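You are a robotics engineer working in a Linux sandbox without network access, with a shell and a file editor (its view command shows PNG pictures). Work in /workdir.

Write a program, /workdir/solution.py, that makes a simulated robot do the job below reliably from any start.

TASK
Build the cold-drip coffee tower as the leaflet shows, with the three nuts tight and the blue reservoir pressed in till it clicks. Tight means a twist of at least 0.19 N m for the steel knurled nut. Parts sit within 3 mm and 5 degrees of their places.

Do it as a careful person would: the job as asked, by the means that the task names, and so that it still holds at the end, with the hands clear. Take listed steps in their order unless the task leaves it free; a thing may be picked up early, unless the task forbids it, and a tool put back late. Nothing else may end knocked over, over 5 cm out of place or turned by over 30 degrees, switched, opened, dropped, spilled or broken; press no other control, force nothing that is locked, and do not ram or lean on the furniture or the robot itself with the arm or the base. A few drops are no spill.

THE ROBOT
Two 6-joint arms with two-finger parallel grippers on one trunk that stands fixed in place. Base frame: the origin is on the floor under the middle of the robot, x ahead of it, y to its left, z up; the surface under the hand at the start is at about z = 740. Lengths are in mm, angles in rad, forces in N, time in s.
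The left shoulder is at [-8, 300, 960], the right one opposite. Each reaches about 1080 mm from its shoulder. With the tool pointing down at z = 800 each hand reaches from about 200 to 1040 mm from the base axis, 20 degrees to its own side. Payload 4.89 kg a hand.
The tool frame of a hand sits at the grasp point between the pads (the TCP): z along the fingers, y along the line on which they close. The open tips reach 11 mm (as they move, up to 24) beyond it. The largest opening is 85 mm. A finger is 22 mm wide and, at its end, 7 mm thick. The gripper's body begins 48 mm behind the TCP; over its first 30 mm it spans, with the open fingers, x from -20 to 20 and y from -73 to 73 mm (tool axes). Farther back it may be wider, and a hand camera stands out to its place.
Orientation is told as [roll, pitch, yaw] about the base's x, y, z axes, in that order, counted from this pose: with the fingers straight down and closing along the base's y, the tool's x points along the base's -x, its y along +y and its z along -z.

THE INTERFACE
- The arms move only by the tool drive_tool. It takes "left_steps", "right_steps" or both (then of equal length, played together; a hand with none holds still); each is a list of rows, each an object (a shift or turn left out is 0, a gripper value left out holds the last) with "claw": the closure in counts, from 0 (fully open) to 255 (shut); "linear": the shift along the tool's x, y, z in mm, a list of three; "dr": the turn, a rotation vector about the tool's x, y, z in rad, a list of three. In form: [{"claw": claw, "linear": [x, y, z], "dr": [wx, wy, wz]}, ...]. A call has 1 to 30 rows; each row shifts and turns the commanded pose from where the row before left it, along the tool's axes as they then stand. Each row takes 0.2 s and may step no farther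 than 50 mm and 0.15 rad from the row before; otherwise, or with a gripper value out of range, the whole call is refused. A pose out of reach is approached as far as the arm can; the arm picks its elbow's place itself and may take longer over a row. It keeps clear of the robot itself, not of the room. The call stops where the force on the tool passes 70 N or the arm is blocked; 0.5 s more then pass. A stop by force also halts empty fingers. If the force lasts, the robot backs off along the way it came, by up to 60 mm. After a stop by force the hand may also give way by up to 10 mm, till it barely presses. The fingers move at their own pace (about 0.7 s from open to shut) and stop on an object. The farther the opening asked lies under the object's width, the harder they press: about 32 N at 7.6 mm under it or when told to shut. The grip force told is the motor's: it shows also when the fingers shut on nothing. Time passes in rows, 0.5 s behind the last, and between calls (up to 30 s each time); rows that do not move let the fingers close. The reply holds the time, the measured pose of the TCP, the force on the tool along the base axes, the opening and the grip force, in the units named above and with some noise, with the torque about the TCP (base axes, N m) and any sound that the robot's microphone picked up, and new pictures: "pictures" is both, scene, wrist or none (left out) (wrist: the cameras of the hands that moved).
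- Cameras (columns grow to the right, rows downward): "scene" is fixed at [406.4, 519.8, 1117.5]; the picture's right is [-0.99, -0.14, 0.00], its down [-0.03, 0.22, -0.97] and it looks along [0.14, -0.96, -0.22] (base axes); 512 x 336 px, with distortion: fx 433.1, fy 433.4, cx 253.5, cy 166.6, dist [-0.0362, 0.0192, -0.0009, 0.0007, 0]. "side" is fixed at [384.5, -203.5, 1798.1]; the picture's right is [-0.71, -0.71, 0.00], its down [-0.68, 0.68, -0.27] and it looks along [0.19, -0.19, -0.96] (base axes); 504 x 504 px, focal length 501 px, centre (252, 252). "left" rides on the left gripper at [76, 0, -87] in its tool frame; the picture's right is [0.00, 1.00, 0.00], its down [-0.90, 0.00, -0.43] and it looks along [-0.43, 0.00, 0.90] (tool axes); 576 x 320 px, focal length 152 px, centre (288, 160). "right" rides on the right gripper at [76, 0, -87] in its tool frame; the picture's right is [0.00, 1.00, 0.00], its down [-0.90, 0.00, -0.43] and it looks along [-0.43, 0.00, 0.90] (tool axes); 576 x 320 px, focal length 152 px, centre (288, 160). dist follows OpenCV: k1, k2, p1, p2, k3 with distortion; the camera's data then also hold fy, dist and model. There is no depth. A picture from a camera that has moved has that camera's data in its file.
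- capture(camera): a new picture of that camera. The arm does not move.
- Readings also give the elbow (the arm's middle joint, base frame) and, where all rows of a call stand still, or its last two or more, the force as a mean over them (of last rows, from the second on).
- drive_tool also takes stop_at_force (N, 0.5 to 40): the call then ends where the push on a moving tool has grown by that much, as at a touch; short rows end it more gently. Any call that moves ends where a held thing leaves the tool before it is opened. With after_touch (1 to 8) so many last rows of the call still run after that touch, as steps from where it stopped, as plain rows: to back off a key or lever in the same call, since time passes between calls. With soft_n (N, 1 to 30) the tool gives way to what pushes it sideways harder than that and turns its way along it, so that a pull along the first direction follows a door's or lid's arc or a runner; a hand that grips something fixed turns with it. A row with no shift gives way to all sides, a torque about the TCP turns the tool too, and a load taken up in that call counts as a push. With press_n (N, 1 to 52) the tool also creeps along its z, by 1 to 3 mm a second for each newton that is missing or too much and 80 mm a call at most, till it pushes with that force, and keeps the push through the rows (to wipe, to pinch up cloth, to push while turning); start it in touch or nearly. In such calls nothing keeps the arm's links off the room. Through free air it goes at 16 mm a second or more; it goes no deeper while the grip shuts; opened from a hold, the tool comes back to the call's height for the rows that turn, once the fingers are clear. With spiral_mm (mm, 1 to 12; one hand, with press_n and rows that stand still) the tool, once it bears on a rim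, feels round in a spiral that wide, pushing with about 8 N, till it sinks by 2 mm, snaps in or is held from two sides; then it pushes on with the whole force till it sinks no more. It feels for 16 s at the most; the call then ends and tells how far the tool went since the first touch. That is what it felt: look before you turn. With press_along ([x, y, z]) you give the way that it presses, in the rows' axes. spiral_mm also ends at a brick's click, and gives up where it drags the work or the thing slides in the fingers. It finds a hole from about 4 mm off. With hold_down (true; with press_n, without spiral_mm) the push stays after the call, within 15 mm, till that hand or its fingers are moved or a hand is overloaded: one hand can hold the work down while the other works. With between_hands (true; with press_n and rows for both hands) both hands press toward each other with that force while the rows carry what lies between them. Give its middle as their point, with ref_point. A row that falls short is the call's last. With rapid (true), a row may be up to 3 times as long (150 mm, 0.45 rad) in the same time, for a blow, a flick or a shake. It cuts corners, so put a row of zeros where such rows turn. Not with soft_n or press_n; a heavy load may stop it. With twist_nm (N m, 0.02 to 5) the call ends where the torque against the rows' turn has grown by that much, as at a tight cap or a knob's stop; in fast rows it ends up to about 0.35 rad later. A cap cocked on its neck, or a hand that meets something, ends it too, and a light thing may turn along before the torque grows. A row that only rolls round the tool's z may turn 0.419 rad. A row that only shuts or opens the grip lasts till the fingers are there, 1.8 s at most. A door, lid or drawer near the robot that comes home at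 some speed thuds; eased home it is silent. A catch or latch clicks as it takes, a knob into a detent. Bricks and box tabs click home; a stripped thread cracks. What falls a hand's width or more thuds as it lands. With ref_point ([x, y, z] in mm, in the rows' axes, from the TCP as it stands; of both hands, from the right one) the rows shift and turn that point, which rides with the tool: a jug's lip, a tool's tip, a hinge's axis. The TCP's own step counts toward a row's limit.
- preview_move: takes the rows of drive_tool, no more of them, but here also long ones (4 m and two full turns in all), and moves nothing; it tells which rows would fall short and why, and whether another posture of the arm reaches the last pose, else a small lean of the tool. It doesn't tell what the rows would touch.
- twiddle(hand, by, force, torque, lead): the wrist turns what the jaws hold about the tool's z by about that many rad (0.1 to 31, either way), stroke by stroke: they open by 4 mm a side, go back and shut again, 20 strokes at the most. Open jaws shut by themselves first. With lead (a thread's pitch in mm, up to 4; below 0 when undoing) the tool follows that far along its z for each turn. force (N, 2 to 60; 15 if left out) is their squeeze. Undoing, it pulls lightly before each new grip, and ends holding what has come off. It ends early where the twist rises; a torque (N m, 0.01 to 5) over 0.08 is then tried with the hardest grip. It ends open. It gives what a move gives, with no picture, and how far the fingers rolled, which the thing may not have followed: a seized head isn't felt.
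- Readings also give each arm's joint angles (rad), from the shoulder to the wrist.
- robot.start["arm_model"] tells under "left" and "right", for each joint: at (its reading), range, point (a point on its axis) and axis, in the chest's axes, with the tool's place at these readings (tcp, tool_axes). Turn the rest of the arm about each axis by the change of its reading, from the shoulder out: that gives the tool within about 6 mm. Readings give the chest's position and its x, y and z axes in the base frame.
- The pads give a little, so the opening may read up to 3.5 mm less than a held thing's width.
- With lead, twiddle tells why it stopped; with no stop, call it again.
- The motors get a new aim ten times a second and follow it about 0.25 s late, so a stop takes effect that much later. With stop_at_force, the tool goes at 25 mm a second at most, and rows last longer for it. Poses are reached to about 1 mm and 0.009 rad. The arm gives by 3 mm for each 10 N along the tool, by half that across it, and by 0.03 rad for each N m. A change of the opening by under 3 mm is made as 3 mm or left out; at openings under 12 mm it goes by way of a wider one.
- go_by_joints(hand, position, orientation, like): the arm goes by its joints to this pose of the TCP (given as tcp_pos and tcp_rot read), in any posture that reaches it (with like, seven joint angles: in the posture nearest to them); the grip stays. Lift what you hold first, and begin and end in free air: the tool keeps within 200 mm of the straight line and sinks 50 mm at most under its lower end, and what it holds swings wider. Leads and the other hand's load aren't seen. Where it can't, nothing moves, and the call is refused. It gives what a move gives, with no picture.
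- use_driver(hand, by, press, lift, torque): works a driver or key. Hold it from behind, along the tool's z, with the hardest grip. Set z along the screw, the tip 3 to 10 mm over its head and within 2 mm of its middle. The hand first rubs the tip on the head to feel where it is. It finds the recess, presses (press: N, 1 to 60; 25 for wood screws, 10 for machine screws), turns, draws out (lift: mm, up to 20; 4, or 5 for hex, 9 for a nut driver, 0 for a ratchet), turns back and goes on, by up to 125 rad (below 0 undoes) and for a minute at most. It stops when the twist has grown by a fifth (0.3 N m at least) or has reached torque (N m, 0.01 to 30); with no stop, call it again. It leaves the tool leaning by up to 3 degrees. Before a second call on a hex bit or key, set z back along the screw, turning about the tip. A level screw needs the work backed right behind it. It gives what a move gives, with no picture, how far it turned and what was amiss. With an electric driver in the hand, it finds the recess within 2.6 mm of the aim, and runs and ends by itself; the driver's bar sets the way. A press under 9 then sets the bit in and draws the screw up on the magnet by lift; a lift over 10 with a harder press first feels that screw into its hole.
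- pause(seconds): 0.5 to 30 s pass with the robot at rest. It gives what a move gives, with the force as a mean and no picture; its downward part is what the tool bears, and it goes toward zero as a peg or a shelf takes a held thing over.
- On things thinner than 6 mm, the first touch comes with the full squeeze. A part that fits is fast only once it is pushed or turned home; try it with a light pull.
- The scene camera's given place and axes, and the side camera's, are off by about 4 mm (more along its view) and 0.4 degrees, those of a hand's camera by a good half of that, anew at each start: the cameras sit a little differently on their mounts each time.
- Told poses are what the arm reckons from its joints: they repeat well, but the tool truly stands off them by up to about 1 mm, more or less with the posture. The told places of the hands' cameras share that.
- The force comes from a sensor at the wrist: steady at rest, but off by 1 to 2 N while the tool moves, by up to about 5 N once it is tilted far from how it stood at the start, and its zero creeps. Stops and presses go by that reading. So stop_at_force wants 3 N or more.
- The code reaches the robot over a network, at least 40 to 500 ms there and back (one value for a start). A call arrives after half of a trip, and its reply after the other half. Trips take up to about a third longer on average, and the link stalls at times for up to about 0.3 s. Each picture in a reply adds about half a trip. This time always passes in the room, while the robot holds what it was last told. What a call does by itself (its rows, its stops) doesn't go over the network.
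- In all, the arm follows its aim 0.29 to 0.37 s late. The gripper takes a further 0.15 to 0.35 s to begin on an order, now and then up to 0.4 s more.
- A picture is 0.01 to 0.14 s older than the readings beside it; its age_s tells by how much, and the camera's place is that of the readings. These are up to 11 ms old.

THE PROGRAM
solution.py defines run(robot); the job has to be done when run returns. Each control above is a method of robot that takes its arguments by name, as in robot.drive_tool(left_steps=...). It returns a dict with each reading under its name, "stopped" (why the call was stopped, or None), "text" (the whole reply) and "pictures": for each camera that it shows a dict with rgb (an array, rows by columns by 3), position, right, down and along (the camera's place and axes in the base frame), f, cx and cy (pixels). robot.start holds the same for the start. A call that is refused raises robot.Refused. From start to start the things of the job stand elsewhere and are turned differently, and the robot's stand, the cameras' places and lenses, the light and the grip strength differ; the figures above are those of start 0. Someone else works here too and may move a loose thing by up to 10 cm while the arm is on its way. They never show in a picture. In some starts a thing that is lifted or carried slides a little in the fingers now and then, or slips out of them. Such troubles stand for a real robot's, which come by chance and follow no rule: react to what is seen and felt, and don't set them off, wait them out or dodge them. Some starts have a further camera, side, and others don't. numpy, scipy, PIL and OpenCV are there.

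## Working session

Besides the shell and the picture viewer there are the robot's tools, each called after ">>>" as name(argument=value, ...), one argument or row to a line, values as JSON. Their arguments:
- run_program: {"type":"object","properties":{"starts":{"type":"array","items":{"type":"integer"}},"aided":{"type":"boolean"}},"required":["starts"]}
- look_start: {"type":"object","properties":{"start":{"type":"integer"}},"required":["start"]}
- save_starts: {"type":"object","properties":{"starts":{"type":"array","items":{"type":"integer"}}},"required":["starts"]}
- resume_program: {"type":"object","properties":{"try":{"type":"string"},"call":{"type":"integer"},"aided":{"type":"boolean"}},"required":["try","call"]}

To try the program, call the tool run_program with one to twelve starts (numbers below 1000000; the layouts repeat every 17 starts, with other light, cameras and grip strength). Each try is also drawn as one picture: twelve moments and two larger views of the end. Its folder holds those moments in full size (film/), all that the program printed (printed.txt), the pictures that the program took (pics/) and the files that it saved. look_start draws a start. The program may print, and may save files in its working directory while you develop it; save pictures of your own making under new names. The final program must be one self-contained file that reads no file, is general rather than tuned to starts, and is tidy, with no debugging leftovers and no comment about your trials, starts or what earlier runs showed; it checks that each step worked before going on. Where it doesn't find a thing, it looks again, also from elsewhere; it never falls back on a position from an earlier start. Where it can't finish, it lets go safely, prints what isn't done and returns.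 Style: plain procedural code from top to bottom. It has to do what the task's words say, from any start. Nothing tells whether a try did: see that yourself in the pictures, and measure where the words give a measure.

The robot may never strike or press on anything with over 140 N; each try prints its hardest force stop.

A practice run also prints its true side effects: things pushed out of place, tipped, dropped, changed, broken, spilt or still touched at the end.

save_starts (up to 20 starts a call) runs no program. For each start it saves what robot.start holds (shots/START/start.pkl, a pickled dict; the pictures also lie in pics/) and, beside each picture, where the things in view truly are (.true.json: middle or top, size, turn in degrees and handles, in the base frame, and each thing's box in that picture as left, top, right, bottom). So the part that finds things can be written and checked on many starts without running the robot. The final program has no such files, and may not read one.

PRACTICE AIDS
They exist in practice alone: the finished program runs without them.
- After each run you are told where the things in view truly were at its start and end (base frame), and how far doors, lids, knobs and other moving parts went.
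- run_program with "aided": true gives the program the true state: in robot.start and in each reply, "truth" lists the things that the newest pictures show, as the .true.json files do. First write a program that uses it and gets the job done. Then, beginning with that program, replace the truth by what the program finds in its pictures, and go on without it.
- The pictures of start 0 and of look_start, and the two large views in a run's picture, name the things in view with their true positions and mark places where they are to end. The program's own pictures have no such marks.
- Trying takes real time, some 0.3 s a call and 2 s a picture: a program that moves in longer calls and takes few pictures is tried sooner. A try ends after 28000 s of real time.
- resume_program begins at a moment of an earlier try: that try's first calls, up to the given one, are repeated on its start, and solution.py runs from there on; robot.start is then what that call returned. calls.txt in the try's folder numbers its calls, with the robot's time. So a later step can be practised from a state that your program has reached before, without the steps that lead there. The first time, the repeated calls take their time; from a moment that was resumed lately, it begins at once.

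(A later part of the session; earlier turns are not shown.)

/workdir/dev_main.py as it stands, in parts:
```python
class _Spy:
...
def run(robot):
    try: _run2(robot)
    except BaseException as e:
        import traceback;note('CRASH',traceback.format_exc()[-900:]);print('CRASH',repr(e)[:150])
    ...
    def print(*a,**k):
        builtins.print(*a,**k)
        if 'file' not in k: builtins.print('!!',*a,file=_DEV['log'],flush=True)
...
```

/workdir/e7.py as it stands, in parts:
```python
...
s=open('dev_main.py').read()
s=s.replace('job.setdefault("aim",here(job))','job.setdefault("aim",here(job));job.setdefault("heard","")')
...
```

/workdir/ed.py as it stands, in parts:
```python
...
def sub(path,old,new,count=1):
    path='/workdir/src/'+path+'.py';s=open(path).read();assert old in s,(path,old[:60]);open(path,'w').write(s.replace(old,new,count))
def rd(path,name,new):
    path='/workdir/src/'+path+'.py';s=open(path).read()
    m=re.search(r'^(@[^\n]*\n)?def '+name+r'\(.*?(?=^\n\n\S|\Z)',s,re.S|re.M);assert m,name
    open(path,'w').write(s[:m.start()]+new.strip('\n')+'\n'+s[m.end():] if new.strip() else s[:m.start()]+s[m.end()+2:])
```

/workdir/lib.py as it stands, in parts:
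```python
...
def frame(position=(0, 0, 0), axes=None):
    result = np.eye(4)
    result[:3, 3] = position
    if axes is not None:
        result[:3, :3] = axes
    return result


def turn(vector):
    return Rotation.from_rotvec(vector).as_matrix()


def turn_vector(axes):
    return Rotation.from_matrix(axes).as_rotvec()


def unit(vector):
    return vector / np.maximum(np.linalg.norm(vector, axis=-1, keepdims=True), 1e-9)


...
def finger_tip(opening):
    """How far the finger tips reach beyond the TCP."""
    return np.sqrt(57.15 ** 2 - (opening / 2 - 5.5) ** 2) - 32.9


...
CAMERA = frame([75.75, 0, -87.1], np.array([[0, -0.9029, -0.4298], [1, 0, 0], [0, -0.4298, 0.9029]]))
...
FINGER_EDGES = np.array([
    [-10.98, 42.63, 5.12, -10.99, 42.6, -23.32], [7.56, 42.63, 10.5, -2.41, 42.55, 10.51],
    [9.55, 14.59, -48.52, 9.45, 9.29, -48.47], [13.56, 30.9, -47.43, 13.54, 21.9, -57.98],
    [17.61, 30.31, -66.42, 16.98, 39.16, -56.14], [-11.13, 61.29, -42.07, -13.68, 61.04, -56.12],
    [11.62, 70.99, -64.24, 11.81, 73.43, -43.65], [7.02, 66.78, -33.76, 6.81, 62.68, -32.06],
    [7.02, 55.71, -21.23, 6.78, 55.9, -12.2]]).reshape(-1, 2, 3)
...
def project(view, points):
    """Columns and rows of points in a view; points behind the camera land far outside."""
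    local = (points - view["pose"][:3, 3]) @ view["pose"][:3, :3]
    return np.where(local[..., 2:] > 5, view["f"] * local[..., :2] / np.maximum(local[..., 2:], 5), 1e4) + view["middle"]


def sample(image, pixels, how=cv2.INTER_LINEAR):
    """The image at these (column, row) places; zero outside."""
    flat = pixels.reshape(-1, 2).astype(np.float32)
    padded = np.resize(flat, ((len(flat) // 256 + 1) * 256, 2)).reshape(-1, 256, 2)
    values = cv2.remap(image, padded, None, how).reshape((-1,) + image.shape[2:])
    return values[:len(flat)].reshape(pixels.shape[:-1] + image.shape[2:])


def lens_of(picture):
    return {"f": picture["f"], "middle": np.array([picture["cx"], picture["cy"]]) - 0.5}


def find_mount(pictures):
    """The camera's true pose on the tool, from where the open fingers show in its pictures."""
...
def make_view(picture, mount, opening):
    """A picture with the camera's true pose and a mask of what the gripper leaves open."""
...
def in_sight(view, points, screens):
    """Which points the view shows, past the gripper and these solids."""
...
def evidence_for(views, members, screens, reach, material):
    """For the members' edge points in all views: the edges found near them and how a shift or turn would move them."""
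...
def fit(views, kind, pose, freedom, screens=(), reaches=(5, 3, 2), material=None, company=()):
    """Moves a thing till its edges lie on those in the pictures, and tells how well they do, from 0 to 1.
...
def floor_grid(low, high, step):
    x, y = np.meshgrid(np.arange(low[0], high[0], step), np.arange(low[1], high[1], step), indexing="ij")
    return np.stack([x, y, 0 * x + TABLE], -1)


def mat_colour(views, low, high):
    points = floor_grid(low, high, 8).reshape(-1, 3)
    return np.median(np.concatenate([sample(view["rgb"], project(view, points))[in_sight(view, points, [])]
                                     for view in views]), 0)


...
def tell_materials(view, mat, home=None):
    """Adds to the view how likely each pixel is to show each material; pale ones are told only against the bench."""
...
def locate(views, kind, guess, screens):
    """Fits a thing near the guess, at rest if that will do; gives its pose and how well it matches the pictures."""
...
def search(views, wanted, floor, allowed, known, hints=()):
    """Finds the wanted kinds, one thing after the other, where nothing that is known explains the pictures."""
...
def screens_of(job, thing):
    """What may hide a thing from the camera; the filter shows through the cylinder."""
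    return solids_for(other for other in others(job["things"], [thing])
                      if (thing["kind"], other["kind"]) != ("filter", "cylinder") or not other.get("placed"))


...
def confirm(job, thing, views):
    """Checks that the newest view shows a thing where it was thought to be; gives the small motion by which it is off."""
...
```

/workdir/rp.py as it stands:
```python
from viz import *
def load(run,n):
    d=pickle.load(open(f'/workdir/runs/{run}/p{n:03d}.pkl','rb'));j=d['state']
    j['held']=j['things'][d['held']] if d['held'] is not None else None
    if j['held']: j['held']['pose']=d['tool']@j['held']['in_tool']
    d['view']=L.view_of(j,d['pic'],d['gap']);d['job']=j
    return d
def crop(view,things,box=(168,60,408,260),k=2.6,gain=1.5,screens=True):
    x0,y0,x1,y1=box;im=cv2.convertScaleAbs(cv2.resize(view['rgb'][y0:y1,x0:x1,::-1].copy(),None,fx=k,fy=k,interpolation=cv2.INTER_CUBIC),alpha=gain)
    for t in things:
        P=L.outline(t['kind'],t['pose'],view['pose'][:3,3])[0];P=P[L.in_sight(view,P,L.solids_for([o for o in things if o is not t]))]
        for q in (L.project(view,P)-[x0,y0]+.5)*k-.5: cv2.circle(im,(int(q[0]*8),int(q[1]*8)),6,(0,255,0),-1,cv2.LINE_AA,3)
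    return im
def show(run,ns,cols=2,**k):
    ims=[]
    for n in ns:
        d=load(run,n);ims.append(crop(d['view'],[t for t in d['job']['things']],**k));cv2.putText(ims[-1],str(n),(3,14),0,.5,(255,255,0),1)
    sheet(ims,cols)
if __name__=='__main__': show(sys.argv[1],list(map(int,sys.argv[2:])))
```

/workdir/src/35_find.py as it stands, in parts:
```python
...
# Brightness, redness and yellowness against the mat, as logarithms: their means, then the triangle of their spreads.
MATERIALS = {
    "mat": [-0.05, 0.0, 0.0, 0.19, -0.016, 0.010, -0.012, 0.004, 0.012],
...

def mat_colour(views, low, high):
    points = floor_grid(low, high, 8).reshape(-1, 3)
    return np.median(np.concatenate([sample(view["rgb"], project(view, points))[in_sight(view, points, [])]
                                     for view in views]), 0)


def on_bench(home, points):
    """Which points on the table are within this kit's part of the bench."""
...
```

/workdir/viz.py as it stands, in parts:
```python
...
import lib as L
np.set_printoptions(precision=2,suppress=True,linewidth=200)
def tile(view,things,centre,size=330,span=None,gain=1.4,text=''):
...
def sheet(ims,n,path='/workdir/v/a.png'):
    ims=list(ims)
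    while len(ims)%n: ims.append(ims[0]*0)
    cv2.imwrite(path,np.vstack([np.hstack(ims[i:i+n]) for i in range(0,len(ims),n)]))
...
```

```bash
cd /workdir && python3 - <<'E'
from rp import *
for n in (128,129,136,142,157,158):
    d=load('017_start11',n);h=d['job']['held']
    print(n,np.round(d['tool'][:3,3],1),d['gap'],h and np.round(h['in_tool'][:3,3],1),L.finger_tip(24.6),[(t['centre'],t['tilt']) for t in d['truth'] if 'nut' in t['name']])
show('017_start11',[129,136,157,158],2,k=2.2)
E
sed -n 1,5p runs/017_start11/calls.txt; grep -n -B2 -A1 'left the tool' runs/017_start11/calls.txt | cut -c1-220 | head -30
```

```text
128 [ 449.9 -341.8  815.8] 38.1 None 23.84400849428951 [([597.0, -362.0, 754.0], 0), ([483.0, -507.0, 749.0], 0), ([448.0, -343.0, 749.0], 0)]
129 [ 448.1 -342.8  883.9] 25.0 [ 0.2 -0.  30.1] 23.84400849428951 [([597.0, -362.0, 754.0], 0), ([483.0, -507.0, 749.0], 0), ([447.0, -343.0, 863.0], 0)]
136 [ 487.  -140.1  883.9] 23.0 [ 0.9  0.  29.9] 23.84400849428951 [([603.0, -366.0, 754.0], 0), ([483.0, -507.0, 749.0], 0), ([560.0, -348.0, 749.0], 180)]
142 [ 560.5 -347.6  815.3] 37.8 None 23.84400849428951 [([603.0, -366.0, 754.0], 0), ([483.0, -507.0, 749.0], 0), ([560.0, -348.0, 749.0], 180)]
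157 [ 558.3 -352.5  816. ] 38.1 None 23.84400849428951 [([603.0, -366.0, 754.0], 0), ([483.0, -507.0, 749.0], 0), ([557.0, -352.0, 749.0], 180)]
158 [ 558.6 -352.6  884.3] 25.0 [-0.4  0.  30.6] 23.84400849428951 [([603.0, -366.0, 754.0], 0), ([483.0, -507.0, 749.0], 0), ([558.0, -353.0, 863.0], 180)]
1 2.5 s drive_tool
2 3.6 s drive_tool
3 5.6 s drive_tool
4 5.8 s capture
5 7.9 s drive_tool
```

View /workdir/v/a.png

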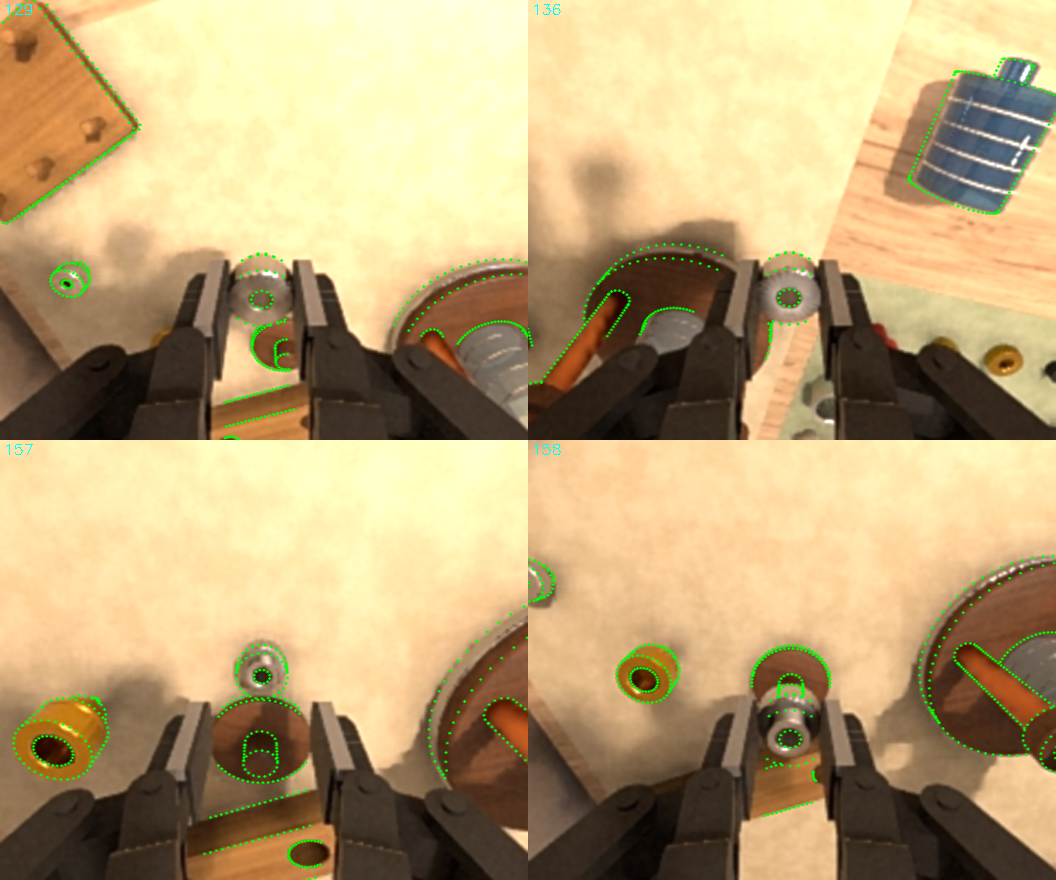

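```bash
cd /workdir && ./lg 017_start4 16 16 3500; ./lg 017_start5 16 16 2500; for s in 0 1 10 14; do ./lg 017_start$s 16 16 900; done; ls runs/017_start13; cat runs/017_start13/log.txt
```

```text
# 16 call 570 p132 p133 p134 p135;search bar1.24 rac0.99 cov1.22 res0.88t31 [];reservoir final -30 10/10 [729 -100 744] tilt 31 t=1676 p136; cf .53 .79 .68 [-.3 .8 0] [-2.3 .1 5.8];!! reservoir: the reservoir is not where it was p137 p138 p139 p140;search bar1.24 rac0.99 cov1.22 res0.94t31 [];reservoir final -30 10/10 [729 -101 744] tilt 31 t=1710 p141; cf .51 .74 .69 [0 .6 .1] [-2.4 1.8 6.2];!! reservoir: the reservoir is not where it was p142 p143 p144 p145;search bar1.24 rac0.99 cov1.22 res0.95t147 [];reservoir park 90 10/10 [682 -102 821] tilt 147 t=1742 p146; cf .70 .72 .78 [-.3 -.6 -.9] p147; cf .64 .67 .76 [-.1 .1 -1.3]; grip gap 55.6 of 56 [.71 1.78 1.19] p148; ih .84 .84 [.1 .2 -.2] p149; ih .75 .77 [0 -.1 -0]; opened 69.6 [.06 -.04 .27] p150 p151 p152 p153;search bar1.24 rac0.99 cov1.22 res1.04t90 [];reservoir final -70 10/10 [476 -360 768] tilt 90 t=1819 p154; cf .71 .70 .80 [.3 -.1 .1] p155; cf .66 .66 .83 [0 -.3 .3]; grip gap 54.8 of 56 [.1 .56 .3] p156; ih .84 .83 [.5 .1 -.7] p157; ih .86 .86 [-.1 0 0]; tw .72 [.8 .3 -.1] [.002 .002 -.003]; receiver .00 [0 0 0] p158; ih .89 .90 [-.1 0 -0]; tw .68 [-.6 -.5 -.3] [0 .004 0]; receiver .00 [0 0 0];[.7 0 -2.5];[-.2 .2 -2.3];[-1.3 -.8 -1.4];[1.6 .1 -1.6] p159; ih .90 .91 [0 0 0];[-1.3 .3 -1.3];[.4 -.8 -2.3];[.5 1.1 -1];[-2.2 .2 -.5] p160; ih .90 .91 [0 0 -0];[2 0 -2.1];[2.3 -1.7 -1];[-.3 1.1 -1.4];[2.4 1.5 -1.1] p161; ih .90 .90 [0 0 -0];[-2.7 -1.2 -0];[-.4 -1.5 -1.1];[3.9 -.5 .2];[-2.9 1.8 .1] p162; ih .89 .90 [0 0 0];[-3.7 -.5 -.1];[1.4 -1.9 -1];[-.6 1.5 .1];[4.5 1.7 .1] p163; ih .89 .89 [0 0 0];[1.2 1.1 -1.1];[-1.7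 -2 -.1];[-4.3 1.1 .1];[5.8 .4 .1] p164; ih .91 .91 [0 0 0];!! reservoir: the reservoir finds no way in p165; ih .86 .88 [-.2 0 -0]; opened 69.1 [.26 -.45 .98] p166 p167 p168 p169 p170 p171 p172 p173 p174;search bar1.25 rac1.18 res1.16t90 cov1.19 [] p175 p176 p177; tw .58 [-.7 .2 .3] [.001 .004 -.003] p178 p179 p180 p181;search bar1.25 rac1.18 res1.16t90 cov1.19 [] p182 p183 p184 p185;search bar1.25 rac1.18 cov1.19 res1.09t90 [];reservoir final 30 10/10 [388 -357 768] tilt 90 t=2086 p186; cf .77 .78 .76 [.8 -.5 -.2] p187; cf .68 .69 .80 [.7 0 -.3]; grip gap 56.4 of 56 [.18 -.68 1.1] p188; ih 1.02 1.03 [-.5 .1 -.4] p189; ih .95 .98 [.1 0 -.4]; tw .70 [-.5 .3 1] [0 .001 .003]; receiver .75 [-.1 .4 -.1] p190; ih .99 1.00 [.2 .1 -.1]; tw .69 [.1 0 1.1] [0 -.001 .002]; receiver .75 [0 .2 -.1];[.4 .3 -3.1];[-1 -.1 -1.6];[1.2 -.3 -6.2];d.4T; seat [1.2 .1 .4]; press [530.5 -195.3 1004.4] None [-3.08 -1.17 26.46] snap; opened 62.4 [.32 .74 .31] p191; tw .64 [.6 0 .7] [0 -.002 .002]; seen .68 .84 [1.2 .2 -.8] 1.5; seated ;


# 16 call 528 p116 p117 p118 p119;search bar1.22 rac0.95 cov1.21 res0.98t90 [];reservoir park 130 10/10 [932 -507 768] tilt 90 t=1729 p120; cf .62 .63 .82 [-.6 -.5 .1] p121; cf .58 .60 .77 [-.8 -1 .7]; grip gap 55.6 of 56 [4 .02 3.03] p122; ih .87 .94 [-.2 -.2 .2] [-.8 -.7 1.4] .065 p123; ih .91 .91 [0 0 -0]; opened 69.5 [1.44 2.13 2.32] p124 p125 p126 p127;search bar1.22 rac0.95 cov1.21 res0.98t90 [];reservoir final 56 10/10 [487 -186 768] tilt 90 t=1808 p128; cf .67 .65 .77 [.6 -.2 -0] p129; cf .71 .73 .80 [.5 -.4 -.1]; grip gap 55.6 of 56 [1.19 -1.54 3.43] p130; ih .85 .91 [.4 0 0] [0 0 .6] .03 p131; ih .96 .98 [0 0 -0]; tw .73 [-.6 .6 1.7] [.003 .001 0]; receiver .69 [.2 -.1 -0] p132; ih .97 1.00 [0 0 -0]; tw .71 [.1 .2 1.7] [.002 -.002 .001]; receiver .69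 [.1 0 -.2];[-.7 -.3 -1.8];[.6 0 -1.6];[-2 .4 -.6];[1.8 .1 -.9] p133; ih .90 .89 [0 0 0];[-.7 .6 -.8];[0 -1.1 -1.4];[-1.9 -1.4 -.5];[.5 .9 -2.1] p134; ih .85 .86 [0 0 0];[2.9 .1 -.1];[-2.9 .5 .6];[1.7 -.5 -1.6];[-1.4 1.7 -.3] p135; ih .93 .94 [0 0 0];[1.7 1.4 -.7];[3.6 -1.4 .6];[-2.8 -.5 .3];[-.3 -2 -.1] p136; ih .90 .96 [0 0 -0] [-.7 -.2 -.4] .022;[1.6 -1.3 -.8];[4 .8 .9];[.1 1.4 .1];[-4.8 .3 .7] p137; ih .92 .93 [0 0 0];[-2.6 2 .5];[-.9 -.7 -1.3];[4.2 -.6 .7];[2.9 2.1 .8] p138; ih .89 .91 [0 0 0];!! reservoir: the reservoir finds no way in p139; ih .86 .95 [.1 0 0] [-.2 0 .5] .021; opened 69.5 [1.57 -2.17 3.13] p140 p141 p142; tw .53 [0 -.3 1] [0 .005 -.004] p143 p144 p145 p146;search bar1.22 rac0.95 cov1.21 res0.98t90 [] p147 p148 p149 p150;search bar1.22 rac0.95 cov1.21 res1.05t90 [];reservoir final 56 10/10 [486 -180 768] tilt 90 t=2080 p151; cf .67 .67 .75 [.3 -.2 -.1] p152; cf .71 .75 .77 [0 -.1 -.2]; grip gap 54.7 of 56 [1.53 -2.24 2.55] p153; ih .86 .94 [.3 0 .1] [0 0 .6] .022 p154; ih .91 .94 [0 0 0]; tw .76 [-.7 .3 1.6] [.002 -.001 -.001]; receiver .65 [0 -.2 -.2] p155; ih .94 .95 [0 0 -0]; tw .73 [0 .2 1.6] [.001 -.001 .001]; receiver .68 [.2 -.3 -.2];[-.9 .4 -1.3];[.3 -.4 -3.9];d3.7;d1.2T [1.2 .2]; seat [.2 -.3 1.2]; press [780 -196.5 991.2] None [3.89 2.32 26.55] snap; opened 62.4 [2.04 2.21 2.5] p156; tw .53 [.4 .6 1] [.001 .002 -.007]; seen .68 .80 [-.3 -.8 .1] 1.7; seated ;


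# 16 call 567 p136 p137 p138 p139;search bar1.24 rac0.98 cov1.14 res1.04t90 [];reservoir final 70 10/10 [395 -234 768] tilt 90 t=1692 p140; cf .62 .61 .76 [.3 0 -.2] p141; cf .63 .67 .71 [.5 -.2 -.3]; grip gap 55.2 of 56 [-.29 -.13 .23] p142; ih .95 .96 [.6 0 .1] p143; ih .83 .83 [0 0 0]; tw .80 [-.1 .3 .4] [.001 .001 0]; receiver .69 [.1 -.2 -.1] p144; ih .84 .85 [0 0 0]; tw .76 [0 .1 .5] [.001 .001 -.001]; receiver .64 [.1 -.1 -.1];[.6 .2 -4.8];d3.8;d1.1T; seat [.5 0 1.1]; press [628.6 -294.1 990.2] None [-.46 -1.02 26.45] snap; opened 62.4 [-1.02 .05 -.57] p145; tw .51 [.1 -.2 .1] [0 0 .003]; seen .81 .84 [.1 .1 .2] .3; seated ;


# 16 call 655 p151 p152 p153 p154;search bar1.29 rac1.01 cov1.25 res1.05t90 [];reservoir final 56 10/10 [641 -237 768] tilt 90 t=1896 p155; cf .77 .77 .84 [0 0 -0] p156; cf .78 .80 .84 [.2 0 -.2]; grip gap 55.5 of 56 [1.69 -.39 -.48] p157; ih .88 .98 [.6 0 0] [.1 0 .6] .029 p158; ih .96 .97 [0 0 -.1]; tw .77 [-.4 0 .3] [-.001 0 -.001]; receiver .75 [.3 -.4 -.1] p159; ih .98 .98 [0 0 -0]; tw .76 [-.4 -.6 .5] [-.002 .002 -.002]; receiver .73 [.3 -.2 -0];[-.1 0 -5.9];d1.1T; seat [-.5 .1 1.1]; press [528.3 -196.5 989.8] None [3.72 .55 26.91] snap; opened 62.7 [1.61 .66 1.79] p160; tw .62 [.4 .5 .4] [0 .001 .002]; seen .73 .84 [.4 -.7 -.2] 1.0; seated ;


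# 16 call 570 p136 p137 p138 p139;search bar1.23 rac0.95 cov1.22 res1.03t90 [];reservoir final 46 10/10 [434 -347 768] tilt 90 t=1743 p140; cf .76 .79 .75 [.1 -.1 -.1] p141; cf .76 .78 .79 [.4 .2 -.1]; grip gap 55.7 of 56 [-1.11 -.88 -1.81] p142; ih .81 .84 [.2 0 0] p143; ih .86 .96 [0 0 0] [-.8 0 -.4] .025; tw .71 [-1 .3 .4] [.002 .003 -.003]; receiver .79 [-.2 -.3 -.3] p144; ih .96 .97 [0 0 -0]; tw .71 [-.3 .2 .1] [.002 .007 -.001]; receiver .76 [.1 -.1 -.4];[-.4 .1 -5.7];d1.7T; seat [-.3 .3 1.7]; press [729.5 -244.5 991] None [1.66 -1.95 25.74] snap; opened 62.4 [1.13 -1.23 .85] p145; tw .65 [-.1 .2 .5] [0 .002 .004]; seen .68 .78 [.3 -.6 -.6] .9; seated ;


# 16 call 836 p187 p188 p189 p190;search bar1.26 rac0.94 cov1.24 res1.04t90 [];reservoir final 30 10/10 [389 -358 768] tilt 90 t=2235 p191; cf .59 .60 .79 [.4 -.2 -.2] p192; cf .66 .67 .77 [.4 -.1 -.3]; grip gap 55.6 of 56 [-1.38 2.59 -1.23] p193; ih .96 .96 [-.3 -.1 -.1] p194; ih .93 .93 [.1 .1 -0]; tw .67 [-.3 0 .8] [-.002 0 .002]; receiver .77 [-.5 .2 -.2] p195; ih .94 .93 [0 0 -.1]; tw .67 [.1 -.3 .9] [-.002 -.001 -.001]; receiver .76 [-.5 .2 -.3];[.3 -.5 -5.6];d.2T; seat [.4 -.3 .2]; press [581.3 -245.2 1010.3] None [-.22 -.37 22.94] snap; opened 62.3 [.68 0 -.45] p196; tw .64 [.5 -.5 .4] [-.002 -.001 .002]; seen .58 .80 [-.2 .2 -.2] .8; seated ;

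calls.txt
film
film.png
log.txt
p000.pkl
p001.pkl
p002.pkl
p003.pkl
p004.pkl
p005.pkl
pics
printed.txt
solution.py
!! Giving up: the base with its rods is not in sight. Not fitted: carafe, sleeve, sleeve, sleeve, plate, cylinder, filter, spreader, sleeve, sleeve, sleeve, plate, nut, nut, nut, dripper, reservoir, cover.
```

```bash
cd /workdir && python3 - <<'E'
from viz import *
P=[pickle.load(open(f'runs/017_start13/p{n:03d}.pkl','rb'))['pic'] for n in range(6)]
m=L.find_mount(P);V=[L.make_view(p,m,85) for p in P]
mat=L.mat_colour(V,(450,-560),(780,-250));print(mat)
for v in V: L.tell_materials(v,mat)
fl=L.floor_grid((380,-480),(920,150),4)
f=L.search(V,['tower'],fl,np.ones(fl.shape[:2]),[]);print([(x['score'],x['pose'][:3,3]) for x in f])
print(L.locate(V,'tower',L.frame([533,-295,740]),[]))
ims=[]
for v in V[:2]:
    ims+= [v['rgb'][:,:,::-1].astype(np.uint8),cv2.cvtColor((v['shows']['walnut']*255).astype(np.uint8),cv2.COLOR_GRAY2BGR)]
sheet(ims,2)
E
```

```text
[106.42  80.54  64.73]
[]
(array([[   1.  ,   -0.  ,    0.  ,  542.16],
       [   0.  ,    1.  ,    0.  , -295.37],
       [   0.  ,    0.  ,    1.  ,  740.  ],
       [   0.  ,    0.  ,    0.  ,    1.  ]]), np.float64(0.6528480512613257))
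```

View /workdir/v/a.png

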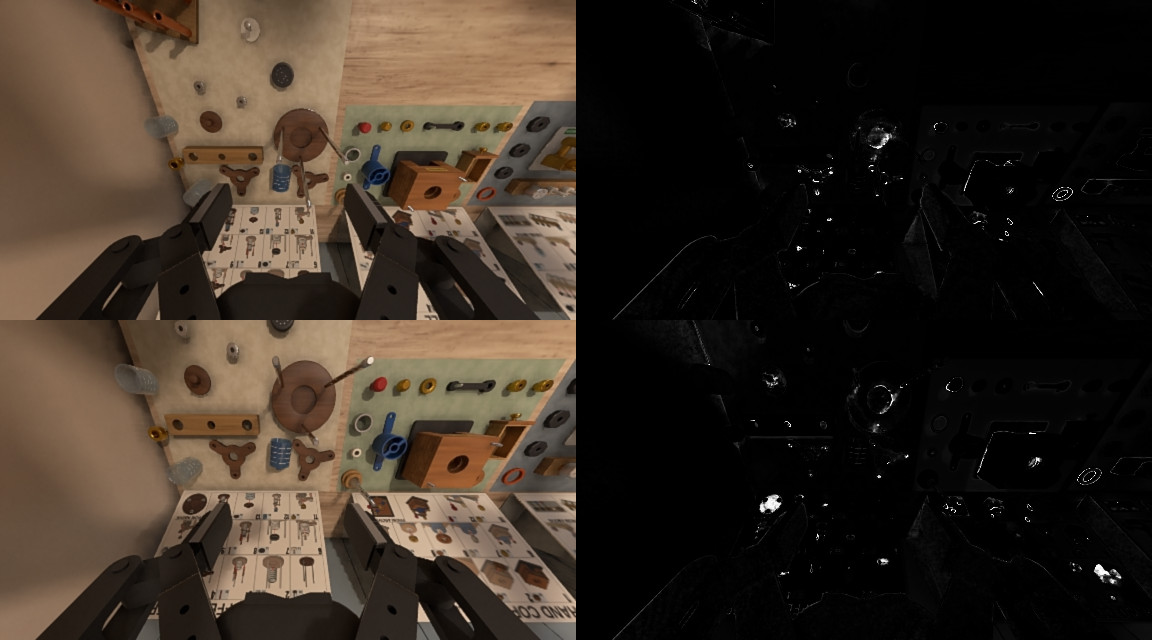

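```bash
cd /workdir && python3 - <<'E'
from viz import *
P=[pickle.load(open(f'runs/017_start13/p{n:03d}.pkl','rb'))['pic'] for n in range(6)]
m=L.find_mount(P);V=[L.make_view(p,m,85) for p in P]
print(m,L.CAMERA)
g=L.floor_grid((300,-700),(850,-100),2)
ims=[]
for v in V:
    c=L.sample(v['rgb'],L.project(v,g));s=L.in_sight(v,g.reshape(-1,3),[]).reshape(g.shape[:2])
    im=(c*s[...,None])[::-1,::-1,::-1].astype(np.uint8).copy();ims.append(im)
    print(L.mat_colour([v],(450,-560),(780,-250)),v['pose'][:3,3])
sheet(ims,3)
E
grep -A3 -i "truly" runs/017_start13/printed.txt | head; python3 -c "
import json;d=json.load(open('/workdir/shots/13/pics/000_right.true.json')) if 0 else 0"; ls shots/13 shots/13/pics 2>/dev/null | head -20
```

```text
[[  0.    -0.89  -0.45  72.63]
 [  1.     0.     0.    -0.11]
 [  0.    -0.45   0.89 -80.19]
 [  0.     0.     0.     1.  ]] [[  0.    -0.9   -0.43  75.75]
 [  1.     0.     0.     0.  ]
 [  0.    -0.43   0.9  -87.1 ]
 [  0.     0.     0.     1.  ]]
[109.07  81.22  65.21] [ 407.53 -330.62 1160.79]
[121.9   96.    75.81] [ 547.43 -330.62 1159.59]
[100.27  75.32  60.72] [ 687.73 -331.02 1160.09]
[102.85  77.79  60.36] [ 408.52 -178.8  1160.69]
[110.84  81.81  67.4 ] [ 548.22 -180.   1159.99]
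[88.1  64.34 56.65] [ 687.93 -180.18 1160.69]
shots/13:
pics
start.pkl

shots/13/pics:
000_left.json
000_left.png
000_left.true.json
000_right.json
000_right.png
000_right.true.json
000_scene.json
000_scene.png
000_scene.true.json
000_side.json
000_side.png
000_side.true.json
```

View /workdir/v/a.png

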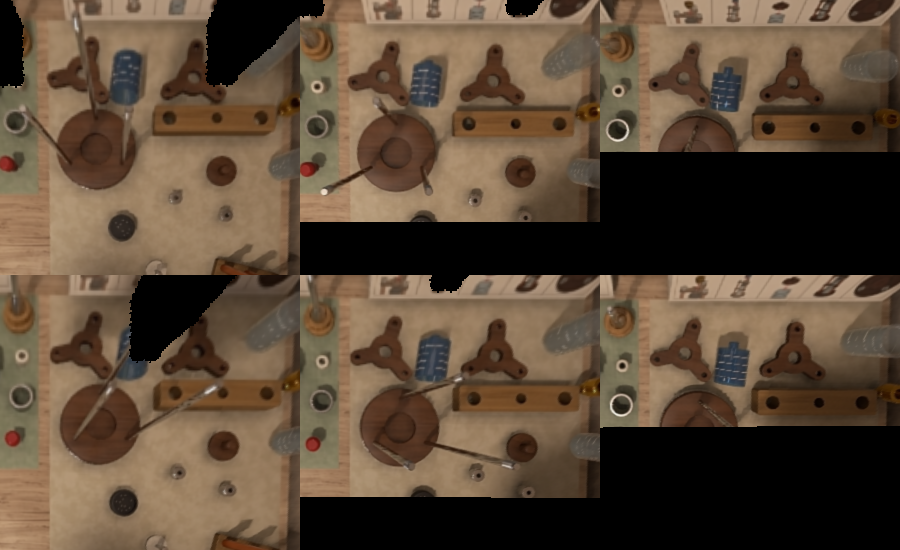

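```bash
cd /workdir && cat > tmount.py <<'E'
from viz import *
import glob
def sets():
    for s in range(17):
        yield f'd{s}',pickle.load(open(f'data/survey{s}.pkl','rb'))[0]
    for r in sorted(glob.glob('runs/017_*')):
        fs=sorted(glob.glob(r+'/p*.pkl'))[:12]
        yield r[9:],[pickle.load(open(f,'rb'))['pic'] for f in fs]
def err(m):
    return np.r_[(m[:3,3]-L.CAMERA[:3,3])@L.CAMERA[:3,:3],1000*L.turn_vector(L.CAMERA[:3,:3].T@m[:3,:3])]
if __name__=='__main__':
  for n,P in sets():
    print(n,np.round(err(L.find_mount(P)),1),np.round(err(L.find_mount(P[:3])),1))
E
python3 tmount.py
```

```text
d0 [-0.4  1.4 -0.1 -2.2  4.5  2.5] [-0.4  1.5 -0.2 -1.6  4.5  2.5]
d1 [ 0.1  0.2 -5.1 -1.3  2.3  0.8] [ 0.1  0.2 -5.1 -0.9  2.4  0.6]
d2 [-1.5 -0.6  0.4 -0.6  1.1  2.5] [-1.5 -0.6  0.4 -0.5  1.3  2.5]
d3 [ 0.5  0.1 -3.1  6.5 -0.3 -2.6] [ 0.5  0.  -3.1  5.9 -0.6 -2.7]
d4 [ 1.3  1.2  0.8  1.4 -2.8  0.4] [ 1.3  1.2  0.8  1.4 -3.   0.4]
d5 [ 1.3  0.6 -1.9 -1.5 -2.  -0.3] [ 1.3  0.6 -1.9 -1.  -2.2 -0.4]
d6 [-0.8  0.7 -1.2  0.3 -0.   2.8] [-0.8  0.6 -1.2  0.1 -0.1  2.7]
d7 [ 1.6  1.8  0.3  1.5 -0.9 -1.2] [ 1.6  1.9  0.3  2.  -0.5 -1.1]
d8 [-0.  -0.5 -1.2 -3.9 -4.3  2.7] [-0.1 -0.4 -1.3 -2.6 -4.2  2.6]
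d9 [-1.1 -0.7  3.1 -1.2 -0.6  0.3] [-1.2 -0.6  3.1 -0.9 -0.3  0.4]
d10 [ 0.1  1.  -1.3  5.6  0.6  1.4] [ 0.1  1.1 -1.3  6.1  0.9  1.5]
d11 [ 0.8 -1.8  2.8  1.2  2.2 -1. ] [ 0.8 -1.8  2.8  1.1  1.9 -0.9]
d12 [-0.1  2.7 -0.6 -3.5 -6.7 -1.4] [-0.1  2.7 -0.6 -3.3 -6.6 -1.4]
d13 [-0.1  1.9  7.4  0.6 -0.1 -0.6] [ -0.3   0.1   7.4 -23.8   1.7  -2.3]
d14 [ 0.2  1.4 -2.5  2.4  4.  -4.4] [ 0.2  1.4 -2.5  3.6  3.9 -4.2]
d15 [-2.4 -1.6  0.6  2.5 -1.9  0.2] [-2.4 -1.7  0.6  1.2 -2.  -0.2]
d16 [-1.3  1.6  4.6 -3.9 -2.7 -3.7] [-1.4  1.6  4.6 -4.2 -2.  -4.1]
start0 [-0.4  1.4 -0.1 -2.3  4.8  2.5] [-0.4  1.5 -0.1 -2.   4.5  2.6]
start1 [ 0.1  0.3 -5.1 -0.7  2.   0.9] [ 0.1  0.3 -5.1 -0.5  2.1  0.7]
start10 [ 0.2  1.1 -1.3  6.4  0.5  1.4] [ 0.1  1.1 -1.3  6.2  0.9  1.4]
start11 [ 0.8 -1.8  2.8  1.4  2.3 -0.8] [ 0.8 -1.9  2.8  0.   1.7 -0.8]
start13 [ -0.1  -0.2   7.6 -27.7   0.3  -0.7] [-0.6  1.9  7.1 -0.7  3.6 -2.5]
start14 [ 0.2  1.4 -2.5  2.9  3.9 -4.4] [ 0.2  1.5 -2.5  3.8  3.7 -4.3]
start2 [-1.5 -0.6  0.4 -1.4  1.2  2.6] [-1.5 -0.6  0.4 -0.6  1.   2.5]
start3 [ 0.5  0.1 -3.1  6.6  0.1 -2.7] [ 0.5  0.  -3.1  5.7 -0.1 -2.6]
start4 [ 1.3  1.2  0.7  1.8 -2.5  0.6] [ 1.3  1.2  0.7  1.6 -2.7  0.4]
start5 [ 1.3  0.5 -1.9 -2.  -2.3 -0.2] [ 1.3  0.6 -1.9 -1.3 -2.2 -0.4]
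start6 [-0.8  0.6 -1.2  0.1  0.2  2.9] [-0.8  0.6 -1.2 -0.7 -0.2  2.8]
start8 [-0.  -0.5 -1.2 -4.2 -4.1  2.8] [-0.  -0.4 -1.2 -3.1 -4.4  2.5]
```

```bash
cd /workdir && cp -r src src_017 && cat ed.py && python3 - <<'E'
from ed import *
rd('30_see','find_mount','''def find_mount(pictures):
    """The camera's true pose on the tool, from where the open fingers show in its pictures."""
    grey = gaussian_filter(np.mean([picture["rgb"].mean(2) for picture in pictures], 0), 0.7)
    ends = np.concatenate([FINGER_EDGES, (FINGER_EDGES * [1, -1, 1])[:, ::-1]])
    points = ends[:, :1] + np.linspace(0, 1, 7)[:, None] * (ends[:, 1:] - ends[:, :1])

    def mount(error):
        return CAMERA @ frame(error[:3], turn(error[3:6] / 1000))

    def expected(error):
        pixels = project(dict(lens_of(pictures[0]), pose=mount(error)), points)
        return pixels, unit(pixels[:, -1:] - pixels[:, :1])[..., ::-1] * [-1, 1]

    def misfit(error, found):
        pixels, normals = expected(error)
        return np.r_[(((found - pixels) * normals).sum(-1) - error[6]).ravel() / 0.25, error / [2, 2, 4, 3, 3, 3, 0.3]]

    def settle(error):
        for reach in (12, 6, 4, 2, 2):
            pixels, normals = expected(error)
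            offsets = np.arange(-reach, reach + 0.01, 0.1)
            across = pixels[:, :, None] + normals[:, :, None] * offsets[:, None]
            rise = np.gradient(map_coordinates(grey, [across[..., 1], across[..., 0]], mode="nearest"), axis=-1)
            result = least_squares(misfit, error, loss="soft_l1", args=(pixels + normals * offsets[rise.argmax(-1)][..., None],))
            error = result.x
        return result

    starts = [[0, down, ahead, 0, 0, 0, 0] for down in (-2.5, 0, 2.5) for ahead in (-8, -4, 0, 4, 8)]
    return mount(min((settle(np.array(start, float)) for start in starts), key=lambda result: result.cost).x)
''')
E
./mk dev_main.py; time python3 tmount.py | grep -E '13|d1 |d16|d12|start8'
cat > tmat.py <<'E'
from viz import *
from tmount import sets
tw=dict(enumerate([(633,-295),(533,-195),(733,-245),(733,-195),(533,-195),(783,-195),(733,-195),(633,-295),(633,-295),(533,-195),(733,-245),(633,-195),(733,-195),(533,-295),(583,-245),(733,-195),(583,-245)]))
def tint(c): r,g,b=np.log(c+4);return np.array([(r+g+b)/3,r-g,g-b])
def samples(V,lo,hi):
    P=L.floor_grid(lo,hi,8).reshape(-1,3);return np.concatenate([L.sample(v['rgb'],L.project(v,P))[L.in_sight(v,P,[])] for v in V])
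def upper(c):
    b=c.sum(1);return np.median(c[(b>np.percentile(b,55))&(b<np.percentile(b,90))],0)
for n,P in sets():
    if n[0]=='d' and n not in('d7','d9','d12','d13','d15','d16'): continue
    s=int(n.strip('dstar'));f=np.array(tw[s]);V=[L.make_view(p,L.CAMERA,85) for p in P]
    a=samples(V,f+[-300,-370],f+[240,85]);b=samples(V[:3],(450,-560),(780,-250));o=tint(np.median(a,0))
    print(n,np.round(np.median(a,0)),'upper',np.round(tint(upper(a))-o,3),'first old',np.round(tint(np.median(b,0))-o,3),'first upper',np.round(tint(upper(b))-o,3))
E
sed -i 's/precision=2/precision=3/' viz.py; python3 tmat.py
```

```text
import re
def sub(path,old,new,count=1):
    path='/workdir/src/'+path+'.py';s=open(path).read();assert old in s,(path,old[:60]);open(path,'w').write(s.replace(old,new,count))
def rd(path,name,new):
    path='/workdir/src/'+path+'.py';s=open(path).read()
    m=re.search(r'^(@[^\n]*\n)?def '+name+r'\(.*?(?=^\n\n\S|\Z)',s,re.S|re.M);assert m,name
    open(path,'w').write(s[:m.start()]+new.strip('\n')+'\n'+s[m.end():] if new.strip() else s[:m.start()]+s[m.end()+2:])
d1 [ 0.1  0.2 -5.1 -1.   2.3  0.9] [ 0.1  0.3 -5.1 -0.8  2.3  0.7]
d12 [-0.1  2.7 -0.6 -3.5 -6.9 -1.4] [-0.1  2.7 -0.6 -3.4 -6.8 -1.4]
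d13 [-0.1  2.   7.4  2.  -0.2 -0.6] [-0.1  2.   7.4  2.2 -0.4 -0.7]
d16 [-1.3  1.6  4.6 -3.8 -2.7 -3.7] [-1.4  1.6  4.6 -4.2 -2.1 -4. ]
start13 [-0.1  2.   7.4  1.2 -0.5 -0.8] [-0.   2.1  7.4  2.5 -0.5 -0.7]
start8 [-0.1 -0.5 -1.2 -4.1 -4.1  2.8] [-0.  -0.4 -1.2 -3.4 -4.4  2.5]
d7 [145. 119.  91.] upper [ 0.197 -0.017  0.011] first old [ 0.078 -0.01   0.002] first upper [ 0.259 -0.016  0.011]
d9 [117.  95.  77.] upper [ 0.214 -0.017  0.008] first old [ 0.026 -0.003  0.008] first upper [ 0.149 -0.014  0.014]
d12 [128. 104.  78.] upper [ 0.184 -0.015 -0.004] first old [ 0.08  -0.009  0.001] first upper [ 0.198 -0.017 -0.002]
d13 [120.  95.  75.] upper [ 0.247 -0.04   0.026] first old [-0.044  0.037 -0.016] first upper [ 0.228 -0.041  0.026]
d15 [148. 117.  89.] upper [ 0.174 -0.016  0.006] first old [ 0.09  -0.008  0.009] first upper [ 0.184 -0.023  0.005]
d16 [150. 123.  95.] upper [ 0.186 -0.02   0.013] first old [ 0.003 -0.007  0.008] first upper [ 0.154 -0.018  0.015]
start0 [133. 113.  90.] upper [ 0.178 -0.007  0.006] first old [ 0.052 -0.003 -0.002] first upper [ 0.216 -0.007  0.006]
start1 [154. 128.  99.] upper [ 0.167 -0.011  0.008] first old [-0.016  0.012  0.006] first upper [ 0.102 -0.005  0.011]
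start10 [139. 114.  89.] upper [ 0.178 -0.006  0.01 ] first old [ 0.148 -0.005  0.009] first upper [ 0.247 -0.01   0.01 ]
start11 [154. 125.  93.] upper [ 0.158 -0.011 -0.002] first old [0.043 0.002 0.004] first upper [ 0.163 -0.01  -0.002]
start13 [117.  94.  75.] upper [ 0.229 -0.025  0.028] first old [-0.072  0.068 -0.025] first upper [ 0.206 -0.024  0.026]
start14 [132. 107.  81.] upper [ 0.175 -0.006  0.009] first old [-0.052  0.015 -0.001] first upper [ 0.11  -0.001  0.013]
start2 [133. 111.  89.] upper [ 0.185 -0.003  0.015] first old [ 0.141 -0.002  0.014] first upper [ 0.236 -0.011  0.013]
start3 [136. 113.  87.] upper [ 0.177 -0.012 -0.   ] first old [ 0.086 -0.007 -0.   ] first upper [ 0.218 -0.015 -0.001]
start4 [122. 100.  77.] upper [ 0.176 -0.006  0.005] first old [0.006 0.001 0.003] first upper [ 0.13  -0.004  0.01 ]
start5 [119. 118. 102.] upper [ 0.183 -0.01   0.002] first old [0.134 0.009 0.013] first upper [ 0.235 -0.005  0.005]
start6 [141. 115.  88.] upper [ 0.152 -0.006  0.005] first old [0.066 0.002 0.007] first upper [ 0.165 -0.006  0.005]
start8 [132. 106.  82.] upper [ 0.22  -0.019  0.012] first old [ 0.041 -0.011  0.002] first upper [ 0.236 -0.021  0.014]
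real	0m53.484s
user	0m52.060s
sys	0m0.253s
```

```bash
cd /workdir && python3 - <<'E'
from ed import *
import re
s=open('src/35_find.py').read()
def f(m):
    v=[float(x) for x in m.group(2).split(',')];v[0]-=.18;v[1]+=.011;v[2]-=.007
    rest=m.group(2).split(',')[3:]
    return f'{m.group(1)}[{v[0]:.2f}, {v[1]:.3f}, {v[2]:.3f},'+','.join(rest)+']'
a=s.index('MATERIALS = {');b=s.index('MADE_OF')
s=s[:a]+re.sub(r'("\w+": )\[([^\]]*)\]',f,s[a:b])+s[b:]
open('src/35_find.py','w').write(s)
rd('35_find','mat_colour','''def mat_colour(views, low, high):
    """The colour of the well-lit mat between two corners; most of what lies on it is darker."""
    points = floor_grid(low, high, 8).reshape(-1, 3)
    colours = np.concatenate([sample(view["rgb"], project(view, points))[in_sight(view, points, [])] for view in views])
    brighter = np.argsort(colours.sum(1))[int(0.55 * len(colours)):int(0.9 * len(colours))]
    return np.median(colours[brighter], 0)
''')
# old pickles: convert the stored mat colour
s=open('rp.py').read()
s=s.replace("j=d['state']\n","j=d['state']\n    if int(run[:3])<18 and 'mat' in j: j['mat']=(j['mat']+4)*np.exp([.175,.186,.179])-4\n")
open('rp.py','w').write(s)
E
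sed -n 3,18p src/35_find.py; ./mk dev_main.py
cat > tedge.py <<'E'
from rp import *
import glob,re,os
# collect fit cases: (run, n, what, thing)
def cases(run):
    txt=open(f'runs/{run}/log.txt').read()
    for m in re.finditer(r'pic (\d+)\n  confirm[^\n]*\n(?:  feel[^\n]*\n)*  grip[^\n]*\n(?:  feel[^\n]*\n)*  pic (\d+)\n  in hand',txt):
        n,k=int(m.group(1)),int(m.group(2));e=load(run,k);d=load(run,n);i=e['held']
        yield 'near',d,d['job']['things'][i]
        yield 'hand',e,e['job']['held']
if __name__=='__main__':
    out=[]
    for s in (0,2,3,4,6,8,10,11,14):
        for what,d,t in cases(f'017_start{s}'):
            v={k:x for k,x in d['view'].items() if k!='shows'}
            out.append((s,what,t['kind'],t['pose'],v,L.screens_of(d['job'],t) if what=='near' else []))
    pickle.dump(out,open('edgecases.pkl','wb'));print(len(out))
E
python3 tedge.py; ls -la edgecases.pkl
```

```text
# Brightness, redness and yellowness against the mat, as logarithms: their means, then the triangle of their spreads.
MATERIALS = {
    "mat": [-0.23, 0.011, -0.007, 0.19, -0.016, 0.010, -0.012, 0.004, 0.012],
    "pine": [-0.18, 0.086, 0.035, 0.14, -0.018, 0.013, -0.013, 0.006, 0.011],
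    "wall": [-0.49, 0.062, -0.019, 0.19, -0.007, 0.016, -0.011, 0.018, 0.019],
    "walnut": [-1.05, 0.253, 0.120, 0.20, -0.046, 0.043, -0.059, 0.031, 0.037],
    "sheen": [-0.68, 0.146, -0.002, 0.13, -0.028, 0.022, -0.024, 0.014, 0.016],
    "oak": [-0.83, 0.219, 0.303, 0.22, -0.014, 0.017, -0.035, 0.026, 0.032],
    "copper": [-1.33, 0.592, 0.630, 0.30, -0.100, 0.047, -0.207, 0.074, 0.083],
    "brass": [-1.18, 0.273, 0.998, 0.32, -0.065, 0.031, -0.271, 0.078, 0.195],
    "black": [-1.48, 0.031, -0.069, 0.28, -0.026, 0.026, -0.028, 0.021, 0.037],
    "blue": [-0.88, -0.279, -0.387, 0.17, 0.040, 0.060, 0.040, 0.040, 0.035],
    "glass": [-0.45, -0.058, -0.081, 0.13, 0.002, 0.027, 0.010, 0.020, 0.021],
    "white": [-0.12, -0.016, -0.075, 0.19, -0.015, 0.010, -0.012, 0.004, 0.013],
    "steel": [-0.53, 0.016, -0.064, 0.28, -0.034, 0.022, -0.045, 0.017, 0.023]}
MADE_OF = {"tower": "walnut", "bar": "oak", "rack": "oak", "reservoir": "blue", "spreader": "black", "dripper": "brass",
286
-rw-r--r-- 1 agent agent 686671707 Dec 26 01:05 edgecases.pkl
```

```bash
cd /workdir && cat > tedge2.py <<'E'
from viz import *
from scipy.ndimage import gaussian_filter1d
import collections
C=pickle.load(open('edgecases.pkl','rb'))
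old=L.edges_across
def variant(gamma=1,smooth=None,hue=16):
    def edges_across(view,pixels,normals,reach):
        m=4
        offsets=np.arange(-reach-1-m,reach+1.01+m,.5)
        colours=np.maximum(L.sample(view['rgb'],pixels[:,None]+offsets[:,None]*normals[:,None],cv2.INTER_CUBIC),0)
        if gamma!=1: colours=130*(colours/130)**gamma
        level=(gaussian_filter1d(colours,smooth*2,axis=1,mode='nearest') if smooth else colours)[:,2*m:-2*m];colours=colours[:,2*m:-2*m];offsets=offsets[2*m:-2*m]
        change,level=colours[:,2:]-colours[:,:-2],level[:,1:-1]+4
        brighter=(change*L.unit(level)).sum(-1)
        size=np.sqrt(np.maximum(hue*(change**2).sum(-1)-(hue-1)*brighter**2,0))
        before,peak,after=size[:,:-2],size[:,1:-1],size[:,2:]
        found=(peak>before)&(peak>=after)
        nudge=np.where(found,.25*(before-after)/np.minimum(before+after-2*peak,-1e-6),0)
        contrast=peak/(np.linalg.norm(level[:,1:-1],axis=-1)+40)/gamma
        return offsets[2:-2]+nudge,found*contrast**2/(contrast**2+.07**2)
    return edges_across
def measure(kind,pose,v,S):
    # silhouette bias with fixed scale
    F=np.diag([1,1,.3,0,0,.01]);p,s=L.fit([v],kind,pose,F,S,(3,2,2))
    ev=L.evidence_for([v],[(kind,p)],S,2,None)
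    if not ev: return np.nan,np.nan
    o,w,_=ev;w=w*np.exp(-.5*(o/1.0)**2);return s,(o*w).sum()/w.sum()
V={'old':old,'s2':variant(1,2),'s4':variant(1,4),'g2.2':variant(2.2),'g2.2s2':variant(2.2,2),'hue1':variant(1,2,1),'g1.5s2':variant(1.5,2)}
for name,f in V.items():
    L.edges_across=f;R=collections.defaultdict(list)
    for s,what,kind,pose,v,S in C:
        r=measure(kind,pose,v,S);R[kind[:3]].append(r);R['all'].append(r)
        if kind=='sleeve' and what=='hand':R[f's{s}'].append(r)
    print(name,' '.join(f"{k} {np.nanmean(x,0)[0]*100:.0f}/{np.nanmean(x,0)[1]*100:.0f}" for k,x in sorted(R.items())))
E
python3 tedge2.py
```

```text
old all 67/-22 car 50/-14 cov 73/-23 cyl 56/-16 dri 67/-22 fil 64/-6 nut 66/-18 pla 64/-12 res 66/-14 s0 80/-29 s10 84/-30 s11 83/-28 s14 76/-24 s2 71/-47 s3 78/-54 s4 76/-25 s6 77/-57 s8 67/-60 sle 73/-34 spr 75/-27
s2 all 67/-21 car 50/-14 cov 72/-20 cyl 56/-18 dri 68/-24 fil 64/-6 nut 65/-20 pla 63/-10 res 66/-14 s0 81/-27 s10 84/-25 s11 82/-24 s14 76/-22 s2 72/-42 s3 78/-50 s4 75/-22 s6 79/-51 s8 72/-51 sle 74/-31 spr 75/-26
s4 all 67/-21 car 50/-15 cov 72/-18 cyl 56/-18 dri 68/-24 fil 63/-7 nut 65/-20 pla 62/-9 res 66/-14 s0 81/-24 s10 84/-22 s11 82/-23 s14 75/-21 s2 71/-41 s3 78/-48 s4 74/-21 s6 80/-49 s8 73/-47 sle 74/-29 spr 74/-26
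g2.2 all 58/-15 car 48/-12 cov 59/-10 cyl 53/-18 dri 55/-22 fil 60/-8 nut 58/-27 pla 52/-3 res 61/-10 s0 75/-14 s10 78/-10 s11 75/-14 s14 64/-11 s2 64/-14 s3 58/-20 s4 58/-11 s6 71/-21 s8 69/-19 sle 63/-14 spr 48/-25
g2.2s2 all 57/-14 car 48/-12 cov 58/-6 cyl 53/-19 dri 55/-24 fil 60/-9 nut 57/-27 pla 51/-1 res 60/-10 s0 72/-10 s10 78/-5 s11 75/-10 s14 64/-8 s2 65/-9 s3 57/-17 s4 58/-11 s6 71/-15 s8 69/-11 sle 63/-12 spr 46/-24
hue1 all 60/-17 car 45/-12 cov 67/-20 cyl 46/-13 dri 59/-20 fil 60/-7 nut 62/-21 pla 59/-11 res 59/-10 s0 75/-20 s10 77/-17 s11 76/-20 s14 68/-15 s2 52/-21 s3 58/-41 s4 66/-12 s6 64/-40 s8 63/-35 sle 62/-19 spr 72/-28
g1.5s2 all 64/-19 car 50/-14 cov 67/-14 cyl 55/-19 dri 64/-24 fil 62/-8 nut 62/-24 pla 58/-6 res 65/-12 s0 81/-20 s10 82/-15 s11 80/-18 s14 71/-17 s2 69/-26 s3 71/-35 s4 69/-20 s6 79/-34 s8 74/-31 sle 71/-24 spr 64/-27
```

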